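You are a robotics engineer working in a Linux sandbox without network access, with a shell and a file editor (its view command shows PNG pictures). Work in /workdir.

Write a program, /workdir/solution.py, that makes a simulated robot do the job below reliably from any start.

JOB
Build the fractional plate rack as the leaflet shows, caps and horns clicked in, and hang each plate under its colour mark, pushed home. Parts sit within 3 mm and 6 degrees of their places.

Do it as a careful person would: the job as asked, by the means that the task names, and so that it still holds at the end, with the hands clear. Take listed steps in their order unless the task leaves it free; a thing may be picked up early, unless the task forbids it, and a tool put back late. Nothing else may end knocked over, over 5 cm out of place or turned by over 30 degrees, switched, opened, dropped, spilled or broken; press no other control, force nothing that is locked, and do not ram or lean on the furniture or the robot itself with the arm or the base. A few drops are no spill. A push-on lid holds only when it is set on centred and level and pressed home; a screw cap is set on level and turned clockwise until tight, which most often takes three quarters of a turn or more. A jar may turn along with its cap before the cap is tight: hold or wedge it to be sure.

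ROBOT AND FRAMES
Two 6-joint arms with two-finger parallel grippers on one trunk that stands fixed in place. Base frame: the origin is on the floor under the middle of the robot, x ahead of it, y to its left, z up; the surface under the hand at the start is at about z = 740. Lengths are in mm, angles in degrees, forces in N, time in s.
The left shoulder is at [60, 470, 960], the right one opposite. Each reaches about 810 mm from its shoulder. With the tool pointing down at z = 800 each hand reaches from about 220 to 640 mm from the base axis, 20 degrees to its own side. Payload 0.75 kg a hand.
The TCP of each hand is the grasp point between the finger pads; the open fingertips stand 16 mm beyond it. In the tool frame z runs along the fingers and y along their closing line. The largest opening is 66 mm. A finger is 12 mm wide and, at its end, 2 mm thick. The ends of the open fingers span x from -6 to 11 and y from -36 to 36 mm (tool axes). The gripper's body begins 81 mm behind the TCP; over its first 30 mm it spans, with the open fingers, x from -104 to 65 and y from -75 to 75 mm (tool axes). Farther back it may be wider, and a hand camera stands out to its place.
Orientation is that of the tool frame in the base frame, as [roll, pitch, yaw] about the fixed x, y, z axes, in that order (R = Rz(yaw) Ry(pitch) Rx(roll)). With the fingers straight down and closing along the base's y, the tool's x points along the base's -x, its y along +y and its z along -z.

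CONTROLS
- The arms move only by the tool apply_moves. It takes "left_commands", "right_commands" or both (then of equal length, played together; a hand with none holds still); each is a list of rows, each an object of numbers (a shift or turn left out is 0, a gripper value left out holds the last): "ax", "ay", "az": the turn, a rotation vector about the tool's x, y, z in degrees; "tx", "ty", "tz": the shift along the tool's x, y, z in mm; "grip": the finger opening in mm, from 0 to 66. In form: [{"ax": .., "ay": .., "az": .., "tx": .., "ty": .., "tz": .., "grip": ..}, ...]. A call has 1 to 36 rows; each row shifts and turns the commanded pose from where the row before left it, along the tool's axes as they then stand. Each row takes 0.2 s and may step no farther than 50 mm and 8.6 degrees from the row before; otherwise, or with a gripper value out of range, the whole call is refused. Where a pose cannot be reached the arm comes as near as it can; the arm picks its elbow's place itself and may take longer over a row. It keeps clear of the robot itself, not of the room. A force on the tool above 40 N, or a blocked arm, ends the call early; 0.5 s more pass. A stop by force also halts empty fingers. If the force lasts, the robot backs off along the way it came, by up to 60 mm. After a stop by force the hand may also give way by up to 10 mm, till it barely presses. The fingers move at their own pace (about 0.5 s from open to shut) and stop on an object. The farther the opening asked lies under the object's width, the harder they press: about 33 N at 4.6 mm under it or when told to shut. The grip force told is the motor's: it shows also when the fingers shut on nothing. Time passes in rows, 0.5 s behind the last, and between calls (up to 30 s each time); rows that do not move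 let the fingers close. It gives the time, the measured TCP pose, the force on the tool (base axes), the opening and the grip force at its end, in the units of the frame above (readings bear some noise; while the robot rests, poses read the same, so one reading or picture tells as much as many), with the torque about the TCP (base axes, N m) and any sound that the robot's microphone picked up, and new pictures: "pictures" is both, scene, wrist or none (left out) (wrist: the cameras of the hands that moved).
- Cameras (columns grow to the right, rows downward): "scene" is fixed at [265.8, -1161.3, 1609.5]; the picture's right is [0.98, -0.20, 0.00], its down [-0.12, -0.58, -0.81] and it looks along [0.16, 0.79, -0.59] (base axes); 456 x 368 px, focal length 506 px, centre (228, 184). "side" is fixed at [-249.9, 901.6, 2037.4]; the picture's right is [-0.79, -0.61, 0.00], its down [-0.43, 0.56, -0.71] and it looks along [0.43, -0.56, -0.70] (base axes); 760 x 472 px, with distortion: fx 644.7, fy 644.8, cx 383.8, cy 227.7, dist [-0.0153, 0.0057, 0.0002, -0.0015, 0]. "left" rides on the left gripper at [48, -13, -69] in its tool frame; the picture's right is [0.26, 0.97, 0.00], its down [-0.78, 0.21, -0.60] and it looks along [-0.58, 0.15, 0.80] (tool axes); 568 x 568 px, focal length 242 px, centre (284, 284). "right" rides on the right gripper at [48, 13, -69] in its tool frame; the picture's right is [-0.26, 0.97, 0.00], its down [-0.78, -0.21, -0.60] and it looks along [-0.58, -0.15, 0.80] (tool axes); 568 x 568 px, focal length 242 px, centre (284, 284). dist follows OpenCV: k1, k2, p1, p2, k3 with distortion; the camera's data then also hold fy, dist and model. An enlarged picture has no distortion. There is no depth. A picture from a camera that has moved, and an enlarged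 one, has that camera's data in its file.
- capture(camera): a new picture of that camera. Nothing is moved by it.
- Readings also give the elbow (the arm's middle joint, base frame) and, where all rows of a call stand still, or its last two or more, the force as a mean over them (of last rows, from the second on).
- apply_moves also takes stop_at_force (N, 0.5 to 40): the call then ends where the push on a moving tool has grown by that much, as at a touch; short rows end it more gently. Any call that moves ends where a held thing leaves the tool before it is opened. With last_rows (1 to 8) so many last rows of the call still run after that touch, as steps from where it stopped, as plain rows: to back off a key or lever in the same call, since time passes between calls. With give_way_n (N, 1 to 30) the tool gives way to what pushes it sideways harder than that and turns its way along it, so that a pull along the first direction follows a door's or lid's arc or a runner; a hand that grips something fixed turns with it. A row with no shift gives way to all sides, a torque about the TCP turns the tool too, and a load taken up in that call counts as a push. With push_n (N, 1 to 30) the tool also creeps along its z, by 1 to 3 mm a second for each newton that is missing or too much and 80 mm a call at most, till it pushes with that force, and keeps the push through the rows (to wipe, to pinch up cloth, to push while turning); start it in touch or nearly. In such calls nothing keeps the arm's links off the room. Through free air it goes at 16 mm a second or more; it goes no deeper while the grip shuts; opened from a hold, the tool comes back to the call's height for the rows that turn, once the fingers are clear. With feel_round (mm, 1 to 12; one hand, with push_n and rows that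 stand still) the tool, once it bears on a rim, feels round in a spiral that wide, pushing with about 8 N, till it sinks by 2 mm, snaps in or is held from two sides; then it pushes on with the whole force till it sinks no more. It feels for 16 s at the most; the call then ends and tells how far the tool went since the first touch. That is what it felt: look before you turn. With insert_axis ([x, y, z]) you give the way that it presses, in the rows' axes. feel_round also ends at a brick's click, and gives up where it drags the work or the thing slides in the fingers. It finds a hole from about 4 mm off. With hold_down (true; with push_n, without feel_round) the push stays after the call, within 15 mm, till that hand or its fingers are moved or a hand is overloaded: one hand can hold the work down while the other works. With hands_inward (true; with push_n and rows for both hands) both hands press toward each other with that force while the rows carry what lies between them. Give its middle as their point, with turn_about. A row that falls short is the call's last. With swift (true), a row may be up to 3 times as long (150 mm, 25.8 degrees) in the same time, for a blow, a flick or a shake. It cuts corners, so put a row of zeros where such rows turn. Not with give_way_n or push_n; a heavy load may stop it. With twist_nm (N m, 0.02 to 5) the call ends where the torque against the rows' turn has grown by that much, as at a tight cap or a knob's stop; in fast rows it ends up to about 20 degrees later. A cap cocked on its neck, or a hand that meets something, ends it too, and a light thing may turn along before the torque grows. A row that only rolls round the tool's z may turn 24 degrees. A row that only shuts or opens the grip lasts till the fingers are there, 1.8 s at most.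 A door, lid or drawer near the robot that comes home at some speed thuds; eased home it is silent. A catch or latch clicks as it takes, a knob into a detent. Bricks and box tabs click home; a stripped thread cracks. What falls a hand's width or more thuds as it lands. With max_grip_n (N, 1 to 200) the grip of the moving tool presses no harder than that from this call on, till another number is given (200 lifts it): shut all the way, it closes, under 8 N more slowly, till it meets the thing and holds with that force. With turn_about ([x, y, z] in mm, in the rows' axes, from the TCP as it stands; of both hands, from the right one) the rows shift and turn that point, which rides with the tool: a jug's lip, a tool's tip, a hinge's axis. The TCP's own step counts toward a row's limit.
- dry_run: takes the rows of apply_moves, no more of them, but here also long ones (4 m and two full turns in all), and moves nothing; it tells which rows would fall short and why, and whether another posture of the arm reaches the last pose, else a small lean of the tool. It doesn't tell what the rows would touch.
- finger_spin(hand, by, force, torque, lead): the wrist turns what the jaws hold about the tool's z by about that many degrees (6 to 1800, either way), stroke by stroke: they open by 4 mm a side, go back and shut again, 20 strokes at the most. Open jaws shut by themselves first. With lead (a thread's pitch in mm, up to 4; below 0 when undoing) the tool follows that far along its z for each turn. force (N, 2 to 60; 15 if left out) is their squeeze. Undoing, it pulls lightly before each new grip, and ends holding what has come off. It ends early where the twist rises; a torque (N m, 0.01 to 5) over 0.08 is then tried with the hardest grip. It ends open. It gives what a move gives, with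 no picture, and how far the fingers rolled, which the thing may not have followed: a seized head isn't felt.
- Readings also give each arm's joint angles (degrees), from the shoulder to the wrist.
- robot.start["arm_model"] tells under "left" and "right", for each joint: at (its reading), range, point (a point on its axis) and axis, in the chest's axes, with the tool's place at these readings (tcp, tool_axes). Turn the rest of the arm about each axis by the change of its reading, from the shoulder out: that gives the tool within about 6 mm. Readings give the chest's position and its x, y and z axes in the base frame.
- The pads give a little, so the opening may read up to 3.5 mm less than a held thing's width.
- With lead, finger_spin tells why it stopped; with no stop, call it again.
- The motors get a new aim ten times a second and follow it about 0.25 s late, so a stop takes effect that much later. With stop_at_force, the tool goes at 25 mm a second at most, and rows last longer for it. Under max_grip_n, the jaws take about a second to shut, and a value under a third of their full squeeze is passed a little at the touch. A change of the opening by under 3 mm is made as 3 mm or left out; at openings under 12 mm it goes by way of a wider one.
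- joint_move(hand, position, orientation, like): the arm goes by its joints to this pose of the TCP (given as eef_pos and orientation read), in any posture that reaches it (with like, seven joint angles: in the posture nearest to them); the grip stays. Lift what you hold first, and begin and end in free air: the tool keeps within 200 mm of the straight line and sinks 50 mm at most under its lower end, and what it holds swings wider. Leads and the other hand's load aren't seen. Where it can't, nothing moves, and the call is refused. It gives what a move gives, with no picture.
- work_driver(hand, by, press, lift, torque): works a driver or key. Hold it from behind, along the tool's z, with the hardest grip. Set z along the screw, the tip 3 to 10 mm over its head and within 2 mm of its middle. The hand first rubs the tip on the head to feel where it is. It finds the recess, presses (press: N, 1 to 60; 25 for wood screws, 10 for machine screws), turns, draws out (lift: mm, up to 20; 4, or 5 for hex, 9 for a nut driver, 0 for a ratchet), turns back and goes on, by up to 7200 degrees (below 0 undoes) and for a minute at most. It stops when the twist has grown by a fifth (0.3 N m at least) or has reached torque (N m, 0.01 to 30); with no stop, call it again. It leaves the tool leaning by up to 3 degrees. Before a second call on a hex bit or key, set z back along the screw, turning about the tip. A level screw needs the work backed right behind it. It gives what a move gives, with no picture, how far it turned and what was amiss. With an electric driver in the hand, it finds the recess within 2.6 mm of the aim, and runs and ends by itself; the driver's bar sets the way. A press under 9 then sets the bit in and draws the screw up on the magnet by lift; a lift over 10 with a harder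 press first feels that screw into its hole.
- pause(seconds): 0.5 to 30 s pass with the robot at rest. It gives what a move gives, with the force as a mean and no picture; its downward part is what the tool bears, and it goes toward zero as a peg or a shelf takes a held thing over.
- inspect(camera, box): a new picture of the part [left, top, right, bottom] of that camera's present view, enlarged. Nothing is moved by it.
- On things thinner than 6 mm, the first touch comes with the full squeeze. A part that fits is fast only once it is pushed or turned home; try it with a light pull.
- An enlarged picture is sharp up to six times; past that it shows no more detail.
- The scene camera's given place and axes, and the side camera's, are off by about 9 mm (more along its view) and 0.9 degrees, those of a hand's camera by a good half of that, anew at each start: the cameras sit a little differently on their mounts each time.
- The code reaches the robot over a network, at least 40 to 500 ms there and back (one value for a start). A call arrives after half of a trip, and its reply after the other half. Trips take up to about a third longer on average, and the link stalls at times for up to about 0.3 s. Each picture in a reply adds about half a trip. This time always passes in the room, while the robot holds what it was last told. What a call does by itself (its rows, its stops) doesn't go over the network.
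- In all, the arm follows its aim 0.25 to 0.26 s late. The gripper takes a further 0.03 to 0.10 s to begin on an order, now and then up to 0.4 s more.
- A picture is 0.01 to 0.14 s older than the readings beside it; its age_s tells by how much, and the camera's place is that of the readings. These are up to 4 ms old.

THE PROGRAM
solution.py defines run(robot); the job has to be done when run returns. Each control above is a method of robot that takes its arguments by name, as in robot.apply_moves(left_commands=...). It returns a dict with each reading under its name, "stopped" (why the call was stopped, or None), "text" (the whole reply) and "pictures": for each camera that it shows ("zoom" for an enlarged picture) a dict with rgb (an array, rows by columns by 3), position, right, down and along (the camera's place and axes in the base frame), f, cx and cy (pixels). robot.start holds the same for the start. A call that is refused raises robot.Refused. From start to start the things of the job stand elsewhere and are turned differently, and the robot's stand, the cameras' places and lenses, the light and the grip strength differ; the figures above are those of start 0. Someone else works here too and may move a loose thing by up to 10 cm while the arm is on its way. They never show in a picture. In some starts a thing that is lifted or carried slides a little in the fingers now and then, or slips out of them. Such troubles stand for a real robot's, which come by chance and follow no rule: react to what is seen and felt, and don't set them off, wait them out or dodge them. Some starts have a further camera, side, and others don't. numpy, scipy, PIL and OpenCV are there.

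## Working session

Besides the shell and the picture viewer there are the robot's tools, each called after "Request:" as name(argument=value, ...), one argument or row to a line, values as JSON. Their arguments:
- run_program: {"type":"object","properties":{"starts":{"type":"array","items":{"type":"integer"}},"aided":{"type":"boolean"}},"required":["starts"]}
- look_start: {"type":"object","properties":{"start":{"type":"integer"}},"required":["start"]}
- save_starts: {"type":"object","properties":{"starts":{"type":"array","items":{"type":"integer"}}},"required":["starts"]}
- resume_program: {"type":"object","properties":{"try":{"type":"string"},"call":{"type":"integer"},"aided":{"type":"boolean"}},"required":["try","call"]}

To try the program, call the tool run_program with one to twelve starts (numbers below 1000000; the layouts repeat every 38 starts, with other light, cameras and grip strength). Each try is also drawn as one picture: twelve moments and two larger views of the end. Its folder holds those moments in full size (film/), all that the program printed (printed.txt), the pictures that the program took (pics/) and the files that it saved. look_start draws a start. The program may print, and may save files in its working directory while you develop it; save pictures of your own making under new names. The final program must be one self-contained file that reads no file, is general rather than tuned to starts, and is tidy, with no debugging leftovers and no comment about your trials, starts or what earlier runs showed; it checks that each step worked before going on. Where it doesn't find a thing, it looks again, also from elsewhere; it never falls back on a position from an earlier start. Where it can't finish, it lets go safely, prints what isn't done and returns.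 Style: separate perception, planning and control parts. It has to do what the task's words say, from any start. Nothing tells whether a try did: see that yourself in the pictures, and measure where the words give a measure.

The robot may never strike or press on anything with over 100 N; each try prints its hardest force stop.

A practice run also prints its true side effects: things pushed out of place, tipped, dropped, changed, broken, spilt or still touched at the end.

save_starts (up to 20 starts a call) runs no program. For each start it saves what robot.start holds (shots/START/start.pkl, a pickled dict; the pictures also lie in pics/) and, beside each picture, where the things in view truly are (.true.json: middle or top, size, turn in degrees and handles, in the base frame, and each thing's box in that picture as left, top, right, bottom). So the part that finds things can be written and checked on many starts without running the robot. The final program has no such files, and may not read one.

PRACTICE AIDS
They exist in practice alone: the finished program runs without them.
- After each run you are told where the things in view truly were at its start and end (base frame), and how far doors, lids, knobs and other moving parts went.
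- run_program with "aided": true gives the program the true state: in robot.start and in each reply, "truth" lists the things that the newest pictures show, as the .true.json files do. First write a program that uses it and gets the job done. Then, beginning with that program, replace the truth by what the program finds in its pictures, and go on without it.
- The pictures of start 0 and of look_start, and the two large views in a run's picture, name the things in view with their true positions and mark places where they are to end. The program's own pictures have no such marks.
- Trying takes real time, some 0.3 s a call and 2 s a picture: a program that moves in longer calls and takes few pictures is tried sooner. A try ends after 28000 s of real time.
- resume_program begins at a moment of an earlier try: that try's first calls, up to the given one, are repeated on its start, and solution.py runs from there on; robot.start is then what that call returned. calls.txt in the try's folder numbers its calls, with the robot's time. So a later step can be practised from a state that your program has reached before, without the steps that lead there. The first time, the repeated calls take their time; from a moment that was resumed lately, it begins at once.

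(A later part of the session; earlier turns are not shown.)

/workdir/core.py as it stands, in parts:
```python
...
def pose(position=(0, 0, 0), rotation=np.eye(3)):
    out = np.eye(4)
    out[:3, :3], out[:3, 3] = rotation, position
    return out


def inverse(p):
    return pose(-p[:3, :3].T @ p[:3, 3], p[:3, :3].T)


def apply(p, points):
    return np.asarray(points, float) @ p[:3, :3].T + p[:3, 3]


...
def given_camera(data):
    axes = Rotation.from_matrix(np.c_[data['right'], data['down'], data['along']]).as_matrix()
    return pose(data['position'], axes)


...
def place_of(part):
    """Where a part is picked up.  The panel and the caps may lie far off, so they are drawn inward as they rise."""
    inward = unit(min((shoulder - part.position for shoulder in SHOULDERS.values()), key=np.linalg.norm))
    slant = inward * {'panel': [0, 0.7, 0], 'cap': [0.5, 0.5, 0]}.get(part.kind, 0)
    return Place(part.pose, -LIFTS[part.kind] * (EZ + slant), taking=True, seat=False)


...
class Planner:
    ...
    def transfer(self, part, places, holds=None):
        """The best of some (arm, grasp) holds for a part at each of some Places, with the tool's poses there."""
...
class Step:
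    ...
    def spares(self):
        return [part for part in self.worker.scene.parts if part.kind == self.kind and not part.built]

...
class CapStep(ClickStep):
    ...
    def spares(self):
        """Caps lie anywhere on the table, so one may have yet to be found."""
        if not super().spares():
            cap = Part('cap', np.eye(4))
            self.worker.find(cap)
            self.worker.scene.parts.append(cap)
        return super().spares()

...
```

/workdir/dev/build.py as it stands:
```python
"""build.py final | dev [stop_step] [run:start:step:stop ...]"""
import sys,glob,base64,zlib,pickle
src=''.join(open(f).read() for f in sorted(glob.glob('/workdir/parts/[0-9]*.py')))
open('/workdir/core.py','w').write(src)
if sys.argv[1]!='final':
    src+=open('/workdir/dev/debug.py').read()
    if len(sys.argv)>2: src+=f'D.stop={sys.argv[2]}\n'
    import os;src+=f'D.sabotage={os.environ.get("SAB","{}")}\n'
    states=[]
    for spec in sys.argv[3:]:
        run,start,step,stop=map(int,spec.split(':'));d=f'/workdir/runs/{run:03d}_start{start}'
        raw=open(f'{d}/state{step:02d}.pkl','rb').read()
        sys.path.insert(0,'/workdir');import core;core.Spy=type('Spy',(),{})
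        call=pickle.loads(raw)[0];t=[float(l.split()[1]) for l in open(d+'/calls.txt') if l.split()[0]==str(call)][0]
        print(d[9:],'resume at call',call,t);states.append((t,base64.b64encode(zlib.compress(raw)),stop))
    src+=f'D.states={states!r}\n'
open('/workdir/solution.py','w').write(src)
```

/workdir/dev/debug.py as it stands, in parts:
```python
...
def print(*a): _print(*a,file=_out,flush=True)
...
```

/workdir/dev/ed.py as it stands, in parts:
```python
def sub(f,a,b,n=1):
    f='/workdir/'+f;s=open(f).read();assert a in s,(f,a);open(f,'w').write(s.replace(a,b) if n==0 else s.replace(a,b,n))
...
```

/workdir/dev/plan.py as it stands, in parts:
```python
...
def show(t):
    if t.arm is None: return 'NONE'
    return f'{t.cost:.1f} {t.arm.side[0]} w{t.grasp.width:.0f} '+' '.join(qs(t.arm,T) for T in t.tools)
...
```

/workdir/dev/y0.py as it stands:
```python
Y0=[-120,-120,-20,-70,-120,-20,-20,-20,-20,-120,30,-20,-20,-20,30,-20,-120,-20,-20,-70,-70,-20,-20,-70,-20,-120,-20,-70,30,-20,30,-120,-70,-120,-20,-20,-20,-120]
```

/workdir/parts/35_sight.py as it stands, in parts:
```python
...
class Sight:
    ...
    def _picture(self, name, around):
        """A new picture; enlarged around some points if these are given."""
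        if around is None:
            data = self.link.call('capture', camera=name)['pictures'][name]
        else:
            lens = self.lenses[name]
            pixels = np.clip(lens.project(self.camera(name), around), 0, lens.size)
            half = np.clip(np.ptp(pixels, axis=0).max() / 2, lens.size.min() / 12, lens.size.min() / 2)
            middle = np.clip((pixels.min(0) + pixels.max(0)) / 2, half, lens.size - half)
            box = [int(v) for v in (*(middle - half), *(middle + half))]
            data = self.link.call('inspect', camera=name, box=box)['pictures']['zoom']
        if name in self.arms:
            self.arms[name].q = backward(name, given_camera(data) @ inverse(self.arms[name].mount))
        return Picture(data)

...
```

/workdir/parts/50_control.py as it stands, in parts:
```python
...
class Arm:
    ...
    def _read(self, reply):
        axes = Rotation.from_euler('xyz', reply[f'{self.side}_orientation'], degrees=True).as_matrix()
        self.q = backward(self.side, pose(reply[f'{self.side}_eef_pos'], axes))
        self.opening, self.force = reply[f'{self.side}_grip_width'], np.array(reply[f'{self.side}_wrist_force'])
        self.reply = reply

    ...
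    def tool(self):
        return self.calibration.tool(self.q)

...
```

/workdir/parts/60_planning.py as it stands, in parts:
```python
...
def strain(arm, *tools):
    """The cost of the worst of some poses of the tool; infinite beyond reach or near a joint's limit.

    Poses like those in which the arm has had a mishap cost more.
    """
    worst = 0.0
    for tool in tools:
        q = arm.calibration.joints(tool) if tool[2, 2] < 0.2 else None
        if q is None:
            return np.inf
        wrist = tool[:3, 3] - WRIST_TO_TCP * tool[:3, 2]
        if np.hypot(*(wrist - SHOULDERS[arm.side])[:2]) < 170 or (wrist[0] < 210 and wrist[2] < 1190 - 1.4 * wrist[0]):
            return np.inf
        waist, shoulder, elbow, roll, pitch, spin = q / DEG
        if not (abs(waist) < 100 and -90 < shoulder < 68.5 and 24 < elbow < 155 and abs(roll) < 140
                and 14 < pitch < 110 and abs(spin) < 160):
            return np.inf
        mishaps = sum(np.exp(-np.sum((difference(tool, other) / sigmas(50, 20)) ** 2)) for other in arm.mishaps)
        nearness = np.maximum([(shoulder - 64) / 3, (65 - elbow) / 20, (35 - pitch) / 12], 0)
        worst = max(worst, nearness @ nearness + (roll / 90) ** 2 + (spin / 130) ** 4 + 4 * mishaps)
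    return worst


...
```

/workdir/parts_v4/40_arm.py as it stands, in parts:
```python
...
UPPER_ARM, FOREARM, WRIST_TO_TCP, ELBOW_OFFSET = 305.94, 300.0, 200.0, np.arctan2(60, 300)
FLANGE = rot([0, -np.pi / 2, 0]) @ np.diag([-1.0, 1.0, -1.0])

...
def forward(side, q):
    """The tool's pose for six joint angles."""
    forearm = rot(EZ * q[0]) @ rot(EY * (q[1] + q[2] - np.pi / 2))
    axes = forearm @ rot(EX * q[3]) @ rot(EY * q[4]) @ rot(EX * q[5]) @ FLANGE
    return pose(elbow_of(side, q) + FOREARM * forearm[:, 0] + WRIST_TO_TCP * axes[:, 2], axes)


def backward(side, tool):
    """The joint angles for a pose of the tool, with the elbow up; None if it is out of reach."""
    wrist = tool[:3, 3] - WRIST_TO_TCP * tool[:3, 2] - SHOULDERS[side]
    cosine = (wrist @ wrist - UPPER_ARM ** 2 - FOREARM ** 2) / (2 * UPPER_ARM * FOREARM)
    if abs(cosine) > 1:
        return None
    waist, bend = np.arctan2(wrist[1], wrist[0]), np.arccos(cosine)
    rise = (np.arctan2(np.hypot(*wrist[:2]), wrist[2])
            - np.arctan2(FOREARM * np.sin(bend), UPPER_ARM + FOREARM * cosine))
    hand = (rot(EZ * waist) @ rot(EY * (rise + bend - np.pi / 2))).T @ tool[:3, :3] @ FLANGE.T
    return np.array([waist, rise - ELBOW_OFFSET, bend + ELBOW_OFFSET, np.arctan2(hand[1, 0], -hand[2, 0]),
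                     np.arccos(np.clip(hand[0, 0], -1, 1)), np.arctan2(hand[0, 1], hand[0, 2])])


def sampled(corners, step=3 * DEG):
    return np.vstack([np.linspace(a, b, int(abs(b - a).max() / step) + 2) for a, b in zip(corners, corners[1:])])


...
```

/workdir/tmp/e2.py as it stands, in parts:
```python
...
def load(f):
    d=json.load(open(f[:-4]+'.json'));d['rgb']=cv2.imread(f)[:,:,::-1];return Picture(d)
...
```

```bash
cd /workdir && cat > tmp/e.py <<'EOF'
from ed import *
sub('parts/40_arm.py','''def backward(side, tool):
    """The joint angles for a pose of the tool, with the elbow up; None if it is out of reach."""
''','''def backward(side, tool, reached=False):
    """The joint angles for a pose of the tool, with the elbow up; None if it is out of reach and not `reached`."""
''')
sub('parts/40_arm.py','''    if abs(cosine) > 1:
        return None
''','''    if abs(cosine) > 1 and not reached:
        return None
    cosine = np.clip(cosine, -0.9999, 0.9999)
''')
sub('parts/40_arm.py','''def sampled(corners''','''def meets_trunk(side, q):
    """Whether a hand comes too near the beam that carries the arms, or a shoulder's pedestal."""
    x, y, z = apply(forward(side, q), HAND_BULK[:, :3]).T
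    beam = np.hypot(np.maximum(x - 155, 0), np.maximum(z - 805, 0))
    pedestal = np.hypot(np.maximum(np.hypot(x - 73, abs(y) - 470) - 68, 0), np.maximum(z - 892, 0))
    return (np.minimum(beam, pedestal) < HAND_BULK[:, 3]).any()


def sampled(corners''')
sub('parts/40_arm.py','''FLANGE = ''','''HAND_BULK = np.array([(0, 0, 10, 28), (0, 0, -40, 73), (0, 75, -92, 31), (0, -75, -92, 31), (-100, 0, -110, 47),
                      (50, 0, -80, 35), (0, 0, -200, 35)], float)
FLANGE = ''')
sub('parts/50_control.py',"pose(reply[f'{self.side}_eef_pos'], axes))","pose(reply[f'{self.side}_eef_pos'], axes), reached=True)")
sub('parts/35_sight.py',"self.arms[name].q = backward(name, given_camera(data) @ inverse(self.arms[name].mount))","self.arms[name].q = backward(name, given_camera(data) @ inverse(self.arms[name].mount), reached=True)")
sub('parts/60_planning.py',"""< 170 or (wrist[0] < 210 and wrist[2] < 1190 - 1.4 * wrist[0]):
            return np.inf""","""< 170 or wrist[2] < 1130 - 1.4 * wrist[0]:
            return np.inf
        if min(wrist[0], tool[0, 3]) < 330 and meets_trunk(arm.side, q):
            return np.inf""")
EOF
./py tmp/e.py && ./py dev/build.py final && (time ./py dev/reach.py 4 $(seq 0 18)) > tmp/r0.txt 2>&1 &
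cd /workdir && sleep 3 && (./py dev/reach.py 4 $(seq 19 37)) > tmp/r1.txt 2>&1; wait; cat tmp/r0.txt tmp/r1.txt | grep -v panel | awk '$3+0<300 || 1' | cut -c1-130
```

```text
0 cap [ 667. -331.  751.] [  0.   0. -62.] 0.6r30 0.5r30 0.6r30 0.6r30 0.2s
3 cap [ 244. -345.  751.] [  0.   0. -81.] 0.5r30 0.2r30 0.5r30 0.4r30 0.3s
4 cap [ 644. -446.  751.] [  -0.   -0. -161.] 4.3r30 4.9r30 4.2r30 2.6r21 2.1s
5 cap [ 246. -277.  751.] [  -0.   -0. -172.] 0.4r30 0.4r30 0.2r30 0.5r30 0.4s
6 cap [ 686. -204.  751.] [  -0.   -0. -134.] 5.9r21 15.6r30 12.9r21 3.0r21 8.0s
8 cap [ 695. -432.  751.] [  -0.   -0. -135.] 2.1r30 2.3r30 1.6r30 1.7r30 0.2s
8 cap [ 224. -320.  751.] [  -0.   -0. -142.] 1.0r30 1.5r30 1.8r30 1.3r30 0.3s
13 cap [ 209. -268.  751.] [  -0.   -0. -152.] 5.6r30 0.9r30 1.3r30 1.1r30 0.3s
14 cap [ 656. -176.  751.] [ 0.  0. 11.] 2.5r21 2.6r21 2.9r21 2.3r21 6.5s
14 cap [ 706. -386.  751.] [  0.   0. 134.] 1.5r30 1.3r30 1.3r30 1.4r30 0.2s
15 cap [ 715. -273.  751.] [  -0.   -0. -156.] 2.3r21 2.2r21 2.1r21 2.2r21 6.6s
16 cap [ 661. -231.  751.] [  0.   0. -79.] 1.0r30 1.2r30 0.9r30 0.8r30 0.3s
18 cap [ 707. -369.  751.] [  0.   0. 127.] 1.3r30 1.2r30 1.4r30 1.5r30 0.2s

real	1m50.517s
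user	1m49.207s
sys	0m0.084s
19 cap [ 665. -349.  751.] [ 0.  0. 54.] 1.6r30 1.1r30 1.7r30 1.9r30 0.3s
21 cap [ 215. -203.  751.] [  0.   0. 158.] 2.7r30 0.2r30 4.3r30 1.7r30 0.3s
22 cap [ 567. -546.  751.] [  0.   0. -81.] 0.0r30 0.0r30 0.0r30 0.0r30 0.3s
23 cap [ 660. -113.  751.] [  -0.   -0. -152.] 3.0r21 2.7r21 3.9r21 3.2r21 9.4s
24 cap [ 673. -387.  751.] [  -0.   -0. -155.] 2.9r30 3.2r30 3.0r30 11.8r30 0.2s
25 cap [ 603. -607.  751.] [  0.   0. -62.] 0.2r30 0.2r30 0.1r30 0.1r30 0.3s
26 cap [ 705. -382.  751.] [ 0.  0. 79.] 1.2r30 0.8r30 1.7r30 1.0r30 0.2s
27 cap [ 670. -249.  751.] [  0.   0. 106.] 0.9r30 0.9r30 0.8r30 1.0r30 0.2s
32 cap [ 673. -439.  751.] [ 0.  0. 28.] 2.0r30 1.7r30 1.5r30 2.3r30 0.3s
33 cap [ 274. -289.  751.] [  0.   0. 173.] 0.3r30 0.1r30 0.2r30 0.3r30 0.4s
34 cap [ 706. -288.  751.] [  0.   0. 134.] 1.9r30 1.8r30 1.5r30 1.9r30 0.2s
34 cap [ 622. -506.  751.] [ 0.  0. 37.] 0.2r30 0.5r30 0.2r30 0.2r30 0.3s
```

```bash
cd /workdir && dev/lg 35 166 200 3 | cut -c1-190; dev/lg 35 231 252 3 | cut -c1-190; ls runs/035_start3/d1[6-9]* runs/035_start3/d2[34]*
```

```text
166 guesses 34@-31.6,67 32@-32.0,67 -12@-40.3,67
166 meas horn q0.83/103 d[0.6 0.9 -1.3 -0. -0.3 -0.] at [-31.6 -111.1 67.] ax[1.0, -0.0, 0.0] 
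166 === STEP 4 the horn under the orange mark
166 grasp horn 0.0 right w47.4 q[-1 50 65 3 67 -1] z[0. 0. -1.]
167 r move 336 err [-3.5 -2.1 -9.3 0.7 1.4 -0.3] F[-12.7 -0.1 0.4] g65.1
168 meas horn q0.89/126 d[0.2 -1.5 -1.5 -0. -1.4 0.1] at [85.8 -402.4 25.] ax[1.0, 0.0, 0.02] 
169 r move 30 err [0.4 -0.5 -0.7 -0. 0. 0.1] F[0.9 -0.6 2.7] g65.1
170 meas horn q0.84/135 d[0.2 0.4 -0.2 -0. -1.1 0.2] at [86. -402.1 24.8] ax[1.0, 0.0, 0.04] 
171 r move 34 err [-0.4 -0.4 -0. -0.1 -0.1 0.2] F[1.5 -0.4 3.2] g65.1
172 r grip 0 -> 47.0 25.9N
172 ### DROP horn row 1 of 5
the horn under the orange mark: the right arm has met something
177 rack q0.84 sure 3.0 d[-0.5 1.6 0. 0. 0. 0.1] at [0. 0. 0.] [0. 0. 0.] 
181 meas horn q0.89/221 d[6.8 1.8 4. 0. 12.8 0.6] at [92.4 -399. 30.5] ax[0.97, 0.01, -0.22] 
181 grasp horn 0.1 right w47.4 q[8 53 62 25 66 -1] z[0. 0.3 -0.9]
the horn under the orange mark: the right arm has met something
185 rack q0.84 sure 1.9 d[-0.2 0.3 0. 0. 0. 0.] at [0. 0. 0.] [0. 0. 0.] 
189 meas horn q0.83/110 d[-0. -0.8 -0.4 0. 0.7 -0.2] at [85.6 -241.7 26.1] ax[1.0, -0.0, -0.01] 
189 grasp horn 0.7 right w47.4 q[18 43 81 -7 39 25] z[0.3 -0. -0.9]
190 r move 177 err [-4. 4.7 -17.2 -0.8 1.3 0.2] F[10.6 3.4 -4.2] g65.5
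191 meas horn q0.92/118 d[0.4 0.2 -0.5 -0. -0.5 0.1] at [86. -241.6 25.6] ax[1.0, -0.0, -0.0] 
192 r move 28 err [0.1 -0.7 -2.4 -0.5 0. 0.3] F[-9. -1.7 2.5] g65.5
193 meas horn q0.91/150 d[-0.3 0. 0.4 -0. -0.1 0.1] at [85.6 -241.6 26.] ax[1.0, -0.0, -0.0] 
194 r move 31 err [0.3 -1.4 -0.1 -0.3 0.2 -0.] F[-9.5 -2.7 2.8] g65.5
195 r grip 0 -> 47.0 26.1N
196 r move 56 err [-1.1 -1.3 -3.9 -0.1 0.3 -0.4] F[0.7 0.9 -6.3] g47.0
197 l move 569 err [-2.5 0.8 -0.9 -0.8 0.1 0.1] F[5.7 -1.7 2.4] g0.0
198 r move 387 err [-1.5 -1.6 -5.2 -0.5 -0.7 0.5] F[4.5 1.5 -1.8] g47.0
199 meas horn q0.84/217 d[-0.2 -1.4 -0.3 -0.7 0.1 -1.4] at [-123.8 69.9 209.7] ax[0.0, -0.36, -0.93] 
199 grasp horn 3.3 left w47.4 q[-39 27 90 -72 57 -66] z[-0.2 -0.8 -0.5]
200 l move 382 err [1.3 1.8 -2.5 0.4 0.1 -0.3] F[-8.1 6.2 0.] g65.9
231 guesses 90@-31.8,68 100@-32.3,68 99@-32.9,68
231 meas horn q0.82/313 d[5.4 1.5 -0.7 0. -1. -0.3] at [-32.3 113.3 67.6] ax[1.0, 0.0, 0.02] 
231 === STEP 5 the horn under the teal mark
231 grasp horn 2.6 right w47.4 q[-12 42 89 48 46 -33] z[0.3 0.4 -0.8] q[52 40 81 -32 47 74] z[0.5 0. -0.9]
232 r move 417 err [-1. 3.6 -4.1 0.8 0.4 -0.3] F[-7.2 2.4 2.3] g65.7
233 meas horn q0.13/105 d[-1.1 1.3 -0. 0. -0.1 0.4] at [91.4 -397.8 30.5] ax[0.98, 0.02, -0.22] BAD
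234 r move 4 err [0.1 0.9 -1.7 0.3 0.1 0.4] F[3.1 -0.5 -5.1] g65.7
the horn under the teal mark: the horn is no longer where it was
236 rack q0.71 sure 2.8 d[0.3 0.4 0. 0. 0. 0.2] at [0.2 0.1 0.] [0. 0. 0.3] 
240 meas horn q0.14/175 d[-1.6 0.5 1.5 0.2 0.6 1.] at [90.9 -398.6 32.] ax[0.97, 0.03, -0.23] BAD
240 search for horn []
242 meas horn q0.00/0 d[0. 0. 0. 0. 0. 0.] at [274.4 96.7 23.7] ax[1.0, 0.0, 0.0] BAD
242 meas horn q0.00/0 d[0. 0. 0. 0. 0. 0.] at [274.4 96.7 55.] ax[0.0, 0.0, 1.0] BAD
244 meas horn q0.00/0 d[0. 0. 0. 0. 0. 0.] at [262.6 36.7 23.7] ax[1.0, 0.0, 0.0] BAD
244 meas horn q0.00/0 d[0. 0. 0. 0. 0. 0.] at [262.6 36.7 55.] ax[0.0, 0.0, 1.0] BAD
246 meas horn q0.28/136 d[3.9 -6.5 -0.7 -0. 0. -9.7] at [-45.9 169.2 23.] ax[-0.35, 0.94, -0.0] BAD
246 meas horn q0.43/178 d[9.4 -4.4 -0.4 -0.3 -0. 20.5] at [-40.4 171.3 54.6] ax[0.35, -0.94, 0.0] BAD
248 meas horn q0.00/0 d[0. 0. 0. 0. 0. 0.] at [274.2 156.7 23.7] ax[1.0, 0.0, 0.0] BAD
248 meas horn q0.00/0 d[0. 0. 0. 0. 0. 0.] at [274.2 156.7 55.] ax[0.0, 0.0, 1.0] BAD
250 bear left q0.36/332 [0.2 -0.1 -0.2 -0. -0. 0.1] BAD
250 meas horn q0.00/0 d[0. 0. 0. 0. 0. 0.] at [102.5 48.2 23.7] ax[1.0, 0.0, 0.0] BAD
250 meas horn q0.00/0 d[0. 0. 0. 0. 0. 0.] at [102.5 48.2 8.] ax[0.0, 0.0, 1.0] BAD
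250 search horn False
251 r move 384 err [0.7 -2.6 -0.2 -0.1 -0.1 -0.2] F[6.8 4.7 1.5] g65.7
252 l move 288 err [-0.9 0.9 0.8 -0.3 -0.2 0.1] F[5.6 -6.1 1.5] g65.9
runs/035_start3/d166_horn.jpg
runs/035_start3/d168_horn.jpg
runs/035_start3/d170_horn.jpg
runs/035_start3/d181_horn.jpg
runs/035_start3/d189_horn.jpg
runs/035_start3/d191_horn.jpg
runs/035_start3/d193_horn.jpg
runs/035_start3/d199_horn.jpg
runs/035_start3/d231_horn.jpg
runs/035_start3/d233_horn.jpg
runs/035_start3/d240_horn.jpg
runs/035_start3/d242_horn.jpg
runs/035_start3/d244_horn.jpg
runs/035_start3/d246_horn.jpg
runs/035_start3/d248_horn.jpg
```

```bash
cd /workdir && dev/lg 35 0 2000 10 | grep -nE 'DROP|STEP 1[3-6]|search|teal plate|GAVE' | sed -n 1,60p | cut -c1-200 | tail -42
```

```text
13:20 search cap True
14:20 search for cap [([-165, -251, 7], 142.0, 0), ([-61, -284, 7], -170.0, 0)]
16:22 search cap True
27:29 ### DROP panel row 3 of 6
33:38 search for panel [([34, -5, 49], -90.0, 110)]
35:38 search panel True
81:85 search for cap [([-165, -251, 7], 142.0, 0), ([-127, -219, 7], -164.0, 0)]
83:87 search cap True
136:136 ### DROP cap row 2 of 5
400:388 ### DROP bumper row 2 of 12
404:397 search for bumper [([-10, 111, 67], -89.0, 91), ([-10, -1, 67], -90.0, 91), ([57, -262, 9], 13.0, 9)]
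409:401 search bumper True
427:426 search for bumper [([-10, 111, 67], -89.0, 91), ([-10, -1, 67], -90.0, 91), ([57, -262, 9], 13.0, 9)]
430:428 search bumper True
486:475 ### DROP orange row 7 of 8
544:531 ### DROP orange row 3 of 8
649:633 === STEP 13 teal plate 1
657:639 ### DROP teal row 6 of 8
659:teal plate 1: the teal has slipped from the fingers
662:647 search for teal [([-39, 262, 52], -90.0, 90), ([69, 262, 52], -90.0, 90), ([-24, 377, 73], -90.0, 62), ([69, 382, 52], -90.0, 90)]
677:657 search teal True
713:688 === STEP 14 teal plate 2
749:721 === STEP 15 teal plate 3
759:728 ### DROP teal row 7 of 31
763:teal plate 3: the left arm has met something
765:738 search for teal [([-247, -482, 3], -161.0, 0), ([-19, -2, 66], -89.0, 91), ([-24, 377, 73], -90.0, 62), ([-13, -2, 66], -89.0, 91)]
777:748 search teal False
779:teal plate 3: the left arm has met something
781:757 search for teal [([-247, -482, 3], -161.0, 0), ([-19, -2, 66], -89.0, 91), ([-24, 377, 73], -90.0, 62), ([-13, -2, 66], -89.0, 91)]
798:767 search teal True
803:teal plate 3: the teal is no longer where it was
856:821 === STEP 16 teal plate 4
857:teal plate 4: the teal is out of reach
859:teal plate 4: the teal is out of reach
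861:teal plate 4: the teal is out of reach
863:teal plate 4: the teal is out of reach
865:teal plate 4: the teal is out of reach
867:teal plate 4: the teal is out of reach
869:teal plate 4: the teal is out of reach
871:teal plate 4: the teal is out of reach
872:835 ### GAVE UP teal plate 4 could not be put in
884:843 ### DROP white row 3 of 17
```

```bash
cd /workdir && sed -n 1,365p parts/30_perception.py
```

```text
# ======================================================================================
# Perception: fitting the models' edges to the pictures
# ======================================================================================

OPPONENT = np.array([[0.58, 0.58, 0.58], [1.2, 0.0, -1.2], [-0.7, 1.4, -0.7]], np.float32)
PEAKS = 4


def shade(rgb):
    """Colours as brightness and two stressed hues, on a scale that ignores the light's level."""
    return np.log(np.asarray(rgb, np.float32) + 20) @ OPPONENT.T


class Lens:
    """How a camera maps points to pixels."""

    def __init__(self, data):
        self.f, self.middle = data['f'], np.array([data['cx'], data['cy']])
        self.size = np.array(data['rgb'].shape[1::-1])

    def project(self, camera, points):
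        local = apply(inverse(camera), points)
        return self.middle + self.f * local[..., :2] / np.maximum(local[..., 2:], 1e-3)

    def rays(self, camera, pixels):
        flat = (np.asarray(pixels, float) - self.middle) / self.f
        return unit(np.concatenate([flat, np.ones_like(flat[..., :1])], axis=-1)) @ camera[:3, :3].T

    def contains(self, pixels, border=3):
        return ((pixels > border) & (pixels < self.size - border)).all(-1)


class Picture(Lens):
    """One picture, free of distortion."""

    def __init__(self, data):
        super().__init__(data)
        self.rgb = np.ascontiguousarray(data['rgb'])
        if 'dist' in data:
            matrix = np.array([[self.f, 0, data['cx'] - 0.5], [0, self.f, data['cy'] - 0.5], [0, 0, 1]])
            self.rgb = cv2.undistort(self.rgb, matrix, np.array(data['dist']))
        self.shades = cv2.GaussianBlur(shade(self.rgb), (0, 0), 0.8)

    def sample(self, pixels):
        grid = (pixels - 0.5).astype(np.float32)
        return cv2.remap(self.shades, grid, None, cv2.INTER_LINEAR, borderMode=cv2.BORDER_REPLICATE)


def given_camera(data):
    axes = Rotation.from_matrix(np.c_[data['right'], data['down'], data['along']]).as_matrix()
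    return pose(data['position'], axes)


class View:
    """Pictures taken from one camera pose, the hands that may be in the way, and that pose's covariance."""

    def __init__(self, camera, pictures, hands=(), doubt=None):
        self.camera, self.pictures, self.hands, self.doubt = camera, pictures, list(hands), doubt


def cast(bodies, eye, rays):
    """The distance to the first solid along each ray, and that solid's colour."""
    distance = np.full(len(rays), np.inf)
    colour = np.tile(np.array(TABLE_COLOUR, float), (len(rays), 1))
    for body in bodies:
        local_eye, local_rays = apply(inverse(body.pose), eye), rays @ body.pose[:3, :3]
        for solid in body.solids:
            toward = solid.centre - local_eye
            span = toward @ toward - solid.radius ** 2
            near = np.nonzero(local_rays @ toward > (np.sqrt(span) if span > 0 else -np.inf))[0]
            if len(near):
                entry = solid.entry(local_eye, local_rays[near])
                first = entry < distance[near]
                distance[near[first]], colour[near[first]] = entry[first], solid.colour
    return distance, colour


class Edges:
    """The points of the bodies' edges that a picture should show."""

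    def __init__(self, camera, picture, bodies, others=(), spacing=5.0):
        eye, parts = camera[:3, 3], [[np.zeros((0, n)) for n in (3, 3, 3, 3, 1)]]
        axis = picture.rays(camera, picture.size / 2)
        cone = np.arccos((picture.rays(camera, [[0, 0], picture.size, picture.size * [0, 1],
                                                picture.size * [1, 0]]) @ axis).min())
        for index, body in enumerate(bodies):
            local_eye, axes = apply(inverse(body.pose), eye), body.pose[:3, :3]
            for solid in body.solids:
                toward = axes @ (solid.centre - local_eye)
                far = np.linalg.norm(toward)
                aside = np.arccos(np.clip(toward @ axis / far, -1, 1))
                if solid.traced and (far < solid.radius or aside < cone + np.arcsin(solid.radius / far)):
                    pitch = spacing * max(far - solid.radius / 2, 50) / picture.f
                    points, tangent, out = solid.outline(local_eye, pitch)
                    parts.append([apply(body.pose, points), tangent @ axes.T, out @ axes.T,
                                  0 * points + solid.colour, np.full((len(points), 1), index)])
        points, tangent, out, inner, owner = (np.vstack(a) for a in zip(*parts))
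        self.total = len(points)
        pixels = picture.project(camera, points)
        keep = np.nonzero(picture.contains(pixels) & ((points - eye) @ camera[:3, 2] > 10))[0]
        far = np.linalg.norm(points[keep] - eye, axis=1)
        beside = points[keep] + out[keep] * (1.5 * far / picture.f)[:, None]
        hit, outer = cast([*bodies, *others], eye, unit(beside - eye))
        seen = hit > far * (1 - 3 / picture.f) - 1.0
        keep, outer = keep[seen], outer[seen]
        step = unit(picture.project(camera, points[keep] + 0.05 * tangent[keep]) - pixels[keep])
        normal = np.c_[-step[:, 1], step[:, 0]]
        away = picture.project(camera, points[keep] + 0.05 * out[keep]) - pixels[keep]
        normal[(normal * away).sum(1) < 0] *= -1
        rim = out[keep].any(1)
        contrast = (shade(outer) - shade(inner[keep])) * rim[:, None]
        signed = np.linalg.norm(contrast, axis=1) > 0.55
        self.index, self.points, self.pixels, self.normal = keep, points[keep], pixels[keep], normal
        self.owner = owner[keep, 0].astype(int)
        self.contrast = unit(contrast) * signed[:, None]
        self.weight = np.where(signed, 1.0, np.where(rim, 0.6, 0.35))
        self.camera, self.picture = camera, picture

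    def slopes(self, centre):
        """Pixels that each edge point moves along its normal per unit of twist about centre."""
        local = apply(inverse(self.camera), self.points)
        across = -(self.normal * local[:, :2]).sum(1) / local[:, 2]
        gain = (np.c_[self.normal, across] * (self.picture.f / local[:, 2:])) @ self.camera[:3, :3].T
        return np.c_[gain, np.cross(self.points - centre, gain)]

    def search(self, reach):
        """The strongest fitting edges within reach along each normal: offsets and strengths."""
        if not len(self.points):
            return np.zeros((0, PEAKS)), np.zeros((0, PEAKS))
        steps = np.arange(-reach - 2, reach + 3.0)
        line = self.pixels[:, None] + steps[:, None] * self.normal[:, None]
        sideways = self.normal[:, None, ::-1] * [-1, 1]
        profile = sum(self.picture.sample(line + k * sideways) for k in (-2, -1, 0, 1, 2)) / 5
        change = (profile[:, 2:] - profile[:, :-2]) / 2
        slope = np.where(self.contrast.any(1)[:, None], np.einsum('nsc,nc->ns', change, self.contrast),
                         0.8 * np.linalg.norm(change, axis=2))
        before, here, after = slope[:, :-2], slope[:, 1:-1], slope[:, 2:]
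        height = np.where((here >= before) & (here > after), np.maximum(here - 0.012, 0), 0)
        place = steps[2:-2] + 0.5 * (before - after) / np.minimum(before - 2 * here + after, -1e-6)
        best = np.argsort(-height, axis=1)[:, :PEAKS]
        height = np.take_along_axis(height, best, axis=1)
        return np.take_along_axis(place, best, axis=1), height / (height + 0.05)

    def tolerance(self):
        """How far, in pixels, a true edge may lie off the model's."""
        far = np.linalg.norm(self.points - self.camera[:3, 3], axis=1)
        return np.hypot(0.7, 0.2 * self.picture.f / far)

    def agreement(self):
        """For each point, how well an edge lies on it, from 0 to 1."""
        slack = 1.5 * self.tolerance()[:, None]
        offset, strength = self.search(int(3 + slack.max(initial=0)))
        return (np.minimum(2 * strength, 1) * np.exp(-0.5 * (offset / slack) ** 2)).max(1)


class Fit:
    """The rigid motion of some bodies that lays their edges on those in the pictures.

    Cameras disagree a little, so each of several views has a small shift of its own; these follow the twist.
    """

    PASSES, TRIALS, KEPT = 4, 500, 8
    WORTH, DISAGREEMENT = 0.12, 0.8

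    def __init__(self, views, bodies, centre, prior, others=()):
        self.views, self.bodies, self.others = views, bodies, others
        prior = block_diag(prior, np.eye(3 * len(views)) * (self.DISAGREEMENT if len(views) > 1 else 1e-3) ** 2)
        self.centre, self.prior = np.array(centre, float), np.linalg.inv(prior)
        self.twist, self.covariance = np.zeros(len(prior)), prior
        self.random = np.random.default_rng(0)
        window = prior
        for turn in range(self.PASSES):
            if not self._improve(window, turn):
                break
            window = np.linalg.inv(np.linalg.inv(0.3 * window) + np.linalg.inv(self.covariance) / 150)
        self._judge()
        self.twist, self.covariance = self.twist[:6], self.covariance[:6, :6]
        self.motion = motion(self.twist, self.centre)
        self.pose = self.motion @ bodies[0].pose

    def _edges(self):
        """The edges in each picture, with the number of its view."""
        bodies = [body.at(motion(self.twist[:6], self.centre) @ body.pose) for body in self.bodies]
        return [(Edges(shifted(view.camera, -shift), picture, bodies, [*self.others, *view.hands]), number)
                for number, (view, shift) in enumerate(zip(self.views, self.twist[6:].reshape(-1, 3)))
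                for picture in view.pictures]

    def _improve(self, window, turn):
        found = []
        for edges, number in self._edges():
            if len(edges.points):
                slopes = edges.slopes(self.centre + self.twist[:3])
                slopes = np.c_[slopes, np.kron(np.eye(len(self.views))[number], slopes[:, :3])]
                doubt = np.percentile(np.sqrt(np.einsum('ni,ij,nj->n', slopes, window, slopes)), 75)
                found.append((2.5 * doubt + 3, edges, slopes))
        if not found:
            return False
        limit = max(45, min(reach for reach, _, _ in found))
        parts = [(slopes, *edges.search(int(min(reach, 70))), edges.weight,
                  np.hypot(edges.tolerance(), 0.06 * reach * (turn < self.PASSES - 1)))
                 for reach, edges, slopes in found if reach <= limit]
        slopes, offset, strength, weight, slack = (np.concatenate(a) for a in zip(*parts))
        strength = strength * weight[:, None]
        if (strength[:, 0] > 0).sum() < 6:
            return False
        slopes, offset = slopes / slack[:, None], offset / slack[:, None]
        steps = np.zeros((1, len(self.twist)))
        if turn < self.PASSES - 1:
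            steps = np.r_[steps, self._guesses(slopes, offset, strength, window)]
        for _ in range(6):
            miss = offset - (steps @ slopes.T)[..., None]
            match = strength * np.exp(-0.25 * miss ** 2)
            pick = match.argmax(2)[..., None]
            match, miss = (np.take_along_axis(a, pick, 2)[..., 0] for a in (match, miss))
            weighted = self.WORTH * match[..., None] * slopes
            information = weighted.transpose(0, 2, 1) @ slopes + self.prior
            pull = np.einsum('hni,hn->hi', weighted, miss) - (self.twist + steps) @ self.prior
            steps = steps + np.linalg.solve(information, pull[..., None])[..., 0]
        best = self._scores(steps, slopes, offset, strength).argmax()
        turned = rotvec(rot(steps[best, 3:6]) @ rot(self.twist[3:6]))
        self.twist = self.twist + steps[best]
        self.twist[3:6] = turned
        self.covariance = np.linalg.inv(information[best])
        return True

    def _guesses(self, slopes, offset, strength, window):
        """The best of many motions, each made to fit a few edges drawn at random."""
        odds = strength.ravel() ** 2
        drawn = self.random.choice(odds.size, (self.TRIALS, 6), p=odds / odds.sum())
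        used = np.arange(6) < self.random.integers(3, 7, (self.TRIALS, 1))
        rows, goal = slopes[drawn // PEAKS] * used[..., None], offset.ravel()[drawn]
        steps = np.linalg.solve(rows.transpose(0, 2, 1) @ rows + np.linalg.inv(window),
                                np.einsum('hni,hn->hi', rows, goal)[..., None])[..., 0]
        few = slice(None, None, len(slopes) // 400 + 1)
        scores = self._scores(steps, slopes[few] / 1.5, offset[few] / 1.5, strength[few] * few.step)
        return steps[np.argsort(-scores)[:self.KEPT]]

    def _scores(self, steps, slopes, offset, strength):
        miss = (offset - (steps @ slopes.T)[..., None]).astype(np.float32)
        twists = self.twist + steps
        return (2 * self.WORTH * (strength * np.exp(-0.25 * miss ** 2)).max(2).sum(1)
                - 0.5 * np.einsum('hi,ij,hj->h', twists, self.prior, twists))

    def _judge(self):
        """`support`: the weight of the edge points in view; `quality`: the share of it that is met."""
        self.edges = [edges for edges, _ in self._edges()]
        self.support = sum(edges.weight.sum() for edges in self.edges)
        self.score = sum(edges.weight @ edges.agreement() for edges in self.edges)
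        self.quality = self.score / max(self.support, 1e-9)
        self.good = self.quality > 0.5 and self.support > 12


def best_of(fits):
    return max(fits, key=lambda fit: (fit.good, fit.score - 0.5 * fit.support))


# ======================================================================================
# Perception: looking for things by their colour
# ======================================================================================

PALETTE = [TABLE_COLOUR, RED, GREY, BLACK, (200, 170, 40), (50, 125, 65), *(RINGS[kind].colour for kind in MARKS)]
TABLE_GRID = np.array([(x, y, TABLE_Z) for x in range(200, 740, 20) for y in range(-640, 560, 20)])


def looks_like(colours, colour):
    return np.linalg.norm((shade(colours) - shade(colour)) * [0.25, 1, 1], axis=-1) < 0.3


def likeness(view, colour):
    """For each pixel of a view's first picture, how likely it shows a thing of that colour."""
    picture = view.pictures[0]
    pixels = picture.project(view.camera, TABLE_GRID)
    table = picture.sample(pixels[picture.contains(pixels)][None])[0]
    wooden = table[:, 1] >= np.percentile(table[:, 1], 50)
    shades = picture.shades - np.median(table[wooden], axis=0) + shade(TABLE_COLOUR)
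    apart = (shades[:, :, None] - shade(PALETTE)) / np.float32([0.7, 0.25, 0.25])
    odds = np.exp(-0.5 * (apart ** 2).sum(-1) ** 0.75)
    return odds[..., looks_like(PALETTE, colour)].sum(-1) / (odds.sum(-1) + 1e-9)


def covered(view, bodies):
    """The pixels of a view's first picture that the bodies cover."""
    picture = view.pictures[0]
    mask = np.zeros(picture.size[::-1], np.uint8)
    for body in bodies:
        for solid in body.solids:
            points = apply(body.pose, solid.corners if isinstance(solid, Hull) else solid.skin(20))
            points = points[(points - view.camera[:3, 3]) @ view.camera[:3, 2] > 5]
            if len(points) > 2:
                cv2.fillConvexPoly(mask, cv2.convexHull(picture.project(view.camera, points).astype(np.int32)), 1)
    return mask


def scan(view, colour, points, blur, known=(), surround=0.0):
    """The evidence for a colour at each of the points, above zero if it is there.

    Where known bodies cover a point, or it lies outside the picture, there is no evidence.
    """
    picture = view.pictures[0]
    free = 1.0 - cv2.dilate(covered(view, [*known, *view.hands]), np.ones((3, 3), np.uint8))
    alike = (likeness(view, colour) * free).astype(np.float32)
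    width = blur * picture.f / np.linalg.norm(points.reshape(-1, 3).mean(0) - view.camera[:3, 3])
    evidence = (cv2.GaussianBlur(alike - np.float32(0.1 * free), (0, 0), width)
                - surround * cv2.GaussianBlur(alike, (0, 0), 4 * width))
    pixels = picture.project(view.camera, points)
    column, row = np.moveaxis(np.clip(pixels, 0, picture.size - 1).astype(int), -1, 0)
    return evidence[row, column] * picture.contains(pixels, 0)


def on_table(x, y, yaw, height=0.0):
    return pose([x, y, TABLE_Z + height], rot(yaw * EZ))


def peaks(places, scores, apart, count):
    """The indices of the highest scores whose places lie apart from each other."""
    scores = np.array(scores, float)
    for _ in range(count):
        best = scores.argmax()
        yield best
        scores[np.linalg.norm(places - places[best], axis=1) < apart] = -np.inf


def kit_guesses(views):
    """The frames of the kit at which its plates and its dark parts best match the pictures."""
    _, parts = packed_kit(np.eye(4))
    samples = {RINGS[kind].colour: np.vstack([apply(p.pose, p.solids[0].skin(60)[::4]) for p in parts if p.kind == kind])
               for kind in ('orange', 'teal')}
    samples[GREY] = np.array([(x, y, BASE_TOP) for x in (-70, -25, 20) for y in range(-170, 171, 68)]
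                             + [p.position for p in parts if p.kind in ('horn', 'bumper')] * 3)
    places = np.array([(x, y, TABLE_Z) for x in range(340, 641, 10) for y in range(-400, 401, 10)])
    yaws = np.arange(-20, 21, 4) * DEG
    score = 0
    for colour, points in samples.items():
        points = places[:, None, None] + np.array([points @ rot(yaw * EZ).T for yaw in yaws])
        score += sum(scan(view, colour, points.astype(np.float32), 8).mean(-1) for view in views)
    return [on_table(*places[k, :2], yaws[score[k].argmax()]) for k in peaks(places, score.max(1), 40, 12)]


def slide_of(views, bodies, frame, unknown, others=()):
    """How some bodies lie shifted and turned on the table, about a frame's origin.

    Gives that twist, the standard deviations that it amounts to, and how well the bodies then fit the pictures.
    """
    level = np.eye(6)[:, [0, 1, 5]]
    information, pull, fits = 1e-9 * np.eye(3), np.zeros(3), []
    for view in views:
        lever = pose_slopes(lambda twist: motion(twist, view.camera[:3, 3]) @ frame, np.zeros(6))
        doubt = lever @ view.doubt @ lever.T
        fits.append(Fit([view], bodies, frame[:3, 3], doubt + unknown, others))
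        if fits[-1].good:
            weight = level.T @ np.linalg.inv(doubt + fits[-1].covariance)
            information, pull = information + weight @ level, pull + weight @ fits[-1].twist
    step = np.linalg.solve(information, pull)
    return level @ step, np.sqrt(step @ pull), sum(f.score for f in fits) / max(sum(f.support for f in fits), 300)


def match_kit(views, frame):
    """Refines a guess of the kit's frame; also tells how well the kit then fits the pictures."""
    for unknown in (spread([20, 20, 0], [0, 0, 4]), spread([8, 8, 0], [0, 0, 1.5])):
        fixtures, parts = packed_kit(frame)
        twist, _, quality = slide_of(views, fixtures + [part for part in parts if part.kind != 'panel'], frame, unknown)
        frame = moved(frame, twist)
    return frame, quality
```

```bash
cd /workdir && cat > tmp/t1.py <<'EOF'
from plan import *
calls,k,job=pickle.load(open('runs/035_start10/state16.pkl','rb'))
w=job.worker;st=job.steps[k];F=inverse(w.scene.frame)
for p in w.scene.parts:
    if not p.built: print(p.kind,(F@p.pose)[:3,3].round(),(F@p.pose)[:3,0],p.firm)
p=st.spares()[0]
print(show(w.planner.transfer(p,[place_of(p)])))
EOF
./py tmp/t1.py; dev/lg 35 647 657 10 | cut -c1-200 | tail -14; ls runs/035_start10/d65*
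```

```text
teal [ 275. -100.   59.] [-0.6   0.16 -0.78] False
white [ 33. 263.  56.] [1. 0. 0.] True
white [ -3. 383.  56.] [1. 0. 0.] True
NONE
649 meas teal q0.16/463 d[-9.5 12.5 0. -0.4 -0.1 -0.4] at [-34.5 354.1 3.] ax[0.0, -0.01, -1.0] err [-10.5 -22.9 -70.] yaw -90.0 tilt 62 BAD
649 meas teal q0.57/868 d[4.9 31.8 33.9 2.2 -0.3 3.8] at [-20.2 373.5 63.9] ax[0.87, 0.08, -0.49] err [3.8 -3.5 -9.1] yaw -90.0 tilt 62 
650 bear left q0.44/890 [0.5 1.2 0.6 -0.2 0.1 -0.] BAD
650 bear left q0.44/887 [1.1 1.5 0.7 -0.3 0.2 -0.] BAD
651 meas teal q0.19/377 d[-11.6 -15.4 -0.3 -0. -0.1 -0.] at [-44.7 394.2 2.7] ax[0.0, -0.0, -1.0] err [-20.7 17.2 -70.3] yaw -90.0 tilt 62 BAD
651 meas teal q0.33/567 d[9.6 -30.4 -6.2 -5. 19.7 2.9] at [-23.5 379.2 48.8] ax[-0.76, -0.1, -0.64] err [0.5 2.2 -24.2] yaw -90.0 tilt 62 BAD
653 meas teal q0.00/0 d[0. 0. 0. 0. 0. 0.] at [288.2 -181.7 3.] ax[0.0, 0.0, -1.0] err [219.2 -443.7 -49.] yaw -90.0 tilt 90 BAD
653 meas teal q0.00/0 d[0. 0. 0. 0. 0. 0.] at [288.2 -181.7 55.] ax[1.0, 0.0, 0.0] err [219.2 -443.7 3.] yaw -90.0 tilt 90 BAD
655 meas teal q0.00/0 d[0. 0. 0. 0. 0. 0.] at [288.3 -237.7 3.] ax[0.0, 0.0, -1.0] err [219.3 -499.7 -49.] yaw -90.0 tilt 90 BAD
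655 meas teal q0.00/0 d[0. 0. 0. 0. 0. 0.] at [288.3 -237.7 8.] ax[1.0, 0.0, 0.0] err [219.3 -499.7 -44.] yaw -90.0 tilt 90 BAD
657 meas teal q0.00/0 d[0. 0. 0. 0. 0. 0.] at [288. -113.7 3.] ax[0.0, 0.0, -1.0] err [219. -375.7 -49.] yaw -90.0 tilt 90 BAD
657 meas teal q0.00/0 d[0. 0. 0. 0. 0. 0.] at [288. -113.7 30.] ax[1.0, 0.0, 0.0] err [219. -375.7 -22.] yaw -90.0 tilt 90 BAD
657 search teal True
657 grasp teal 0.5 left w6.0 q[-8 37 77 2 66 83] z[0. 0. -1.] q[-44 42 67 -15 57 54] z[0. -0.3 -0.9]
runs/035_start10/d650_bear.jpg
runs/035_start10/d651_teal.jpg
runs/035_start10/d653_teal.jpg
runs/035_start10/d655_teal.jpg
runs/035_start10/d657_teal.jpg
runs/035_start10/d659_teal.jpg
```

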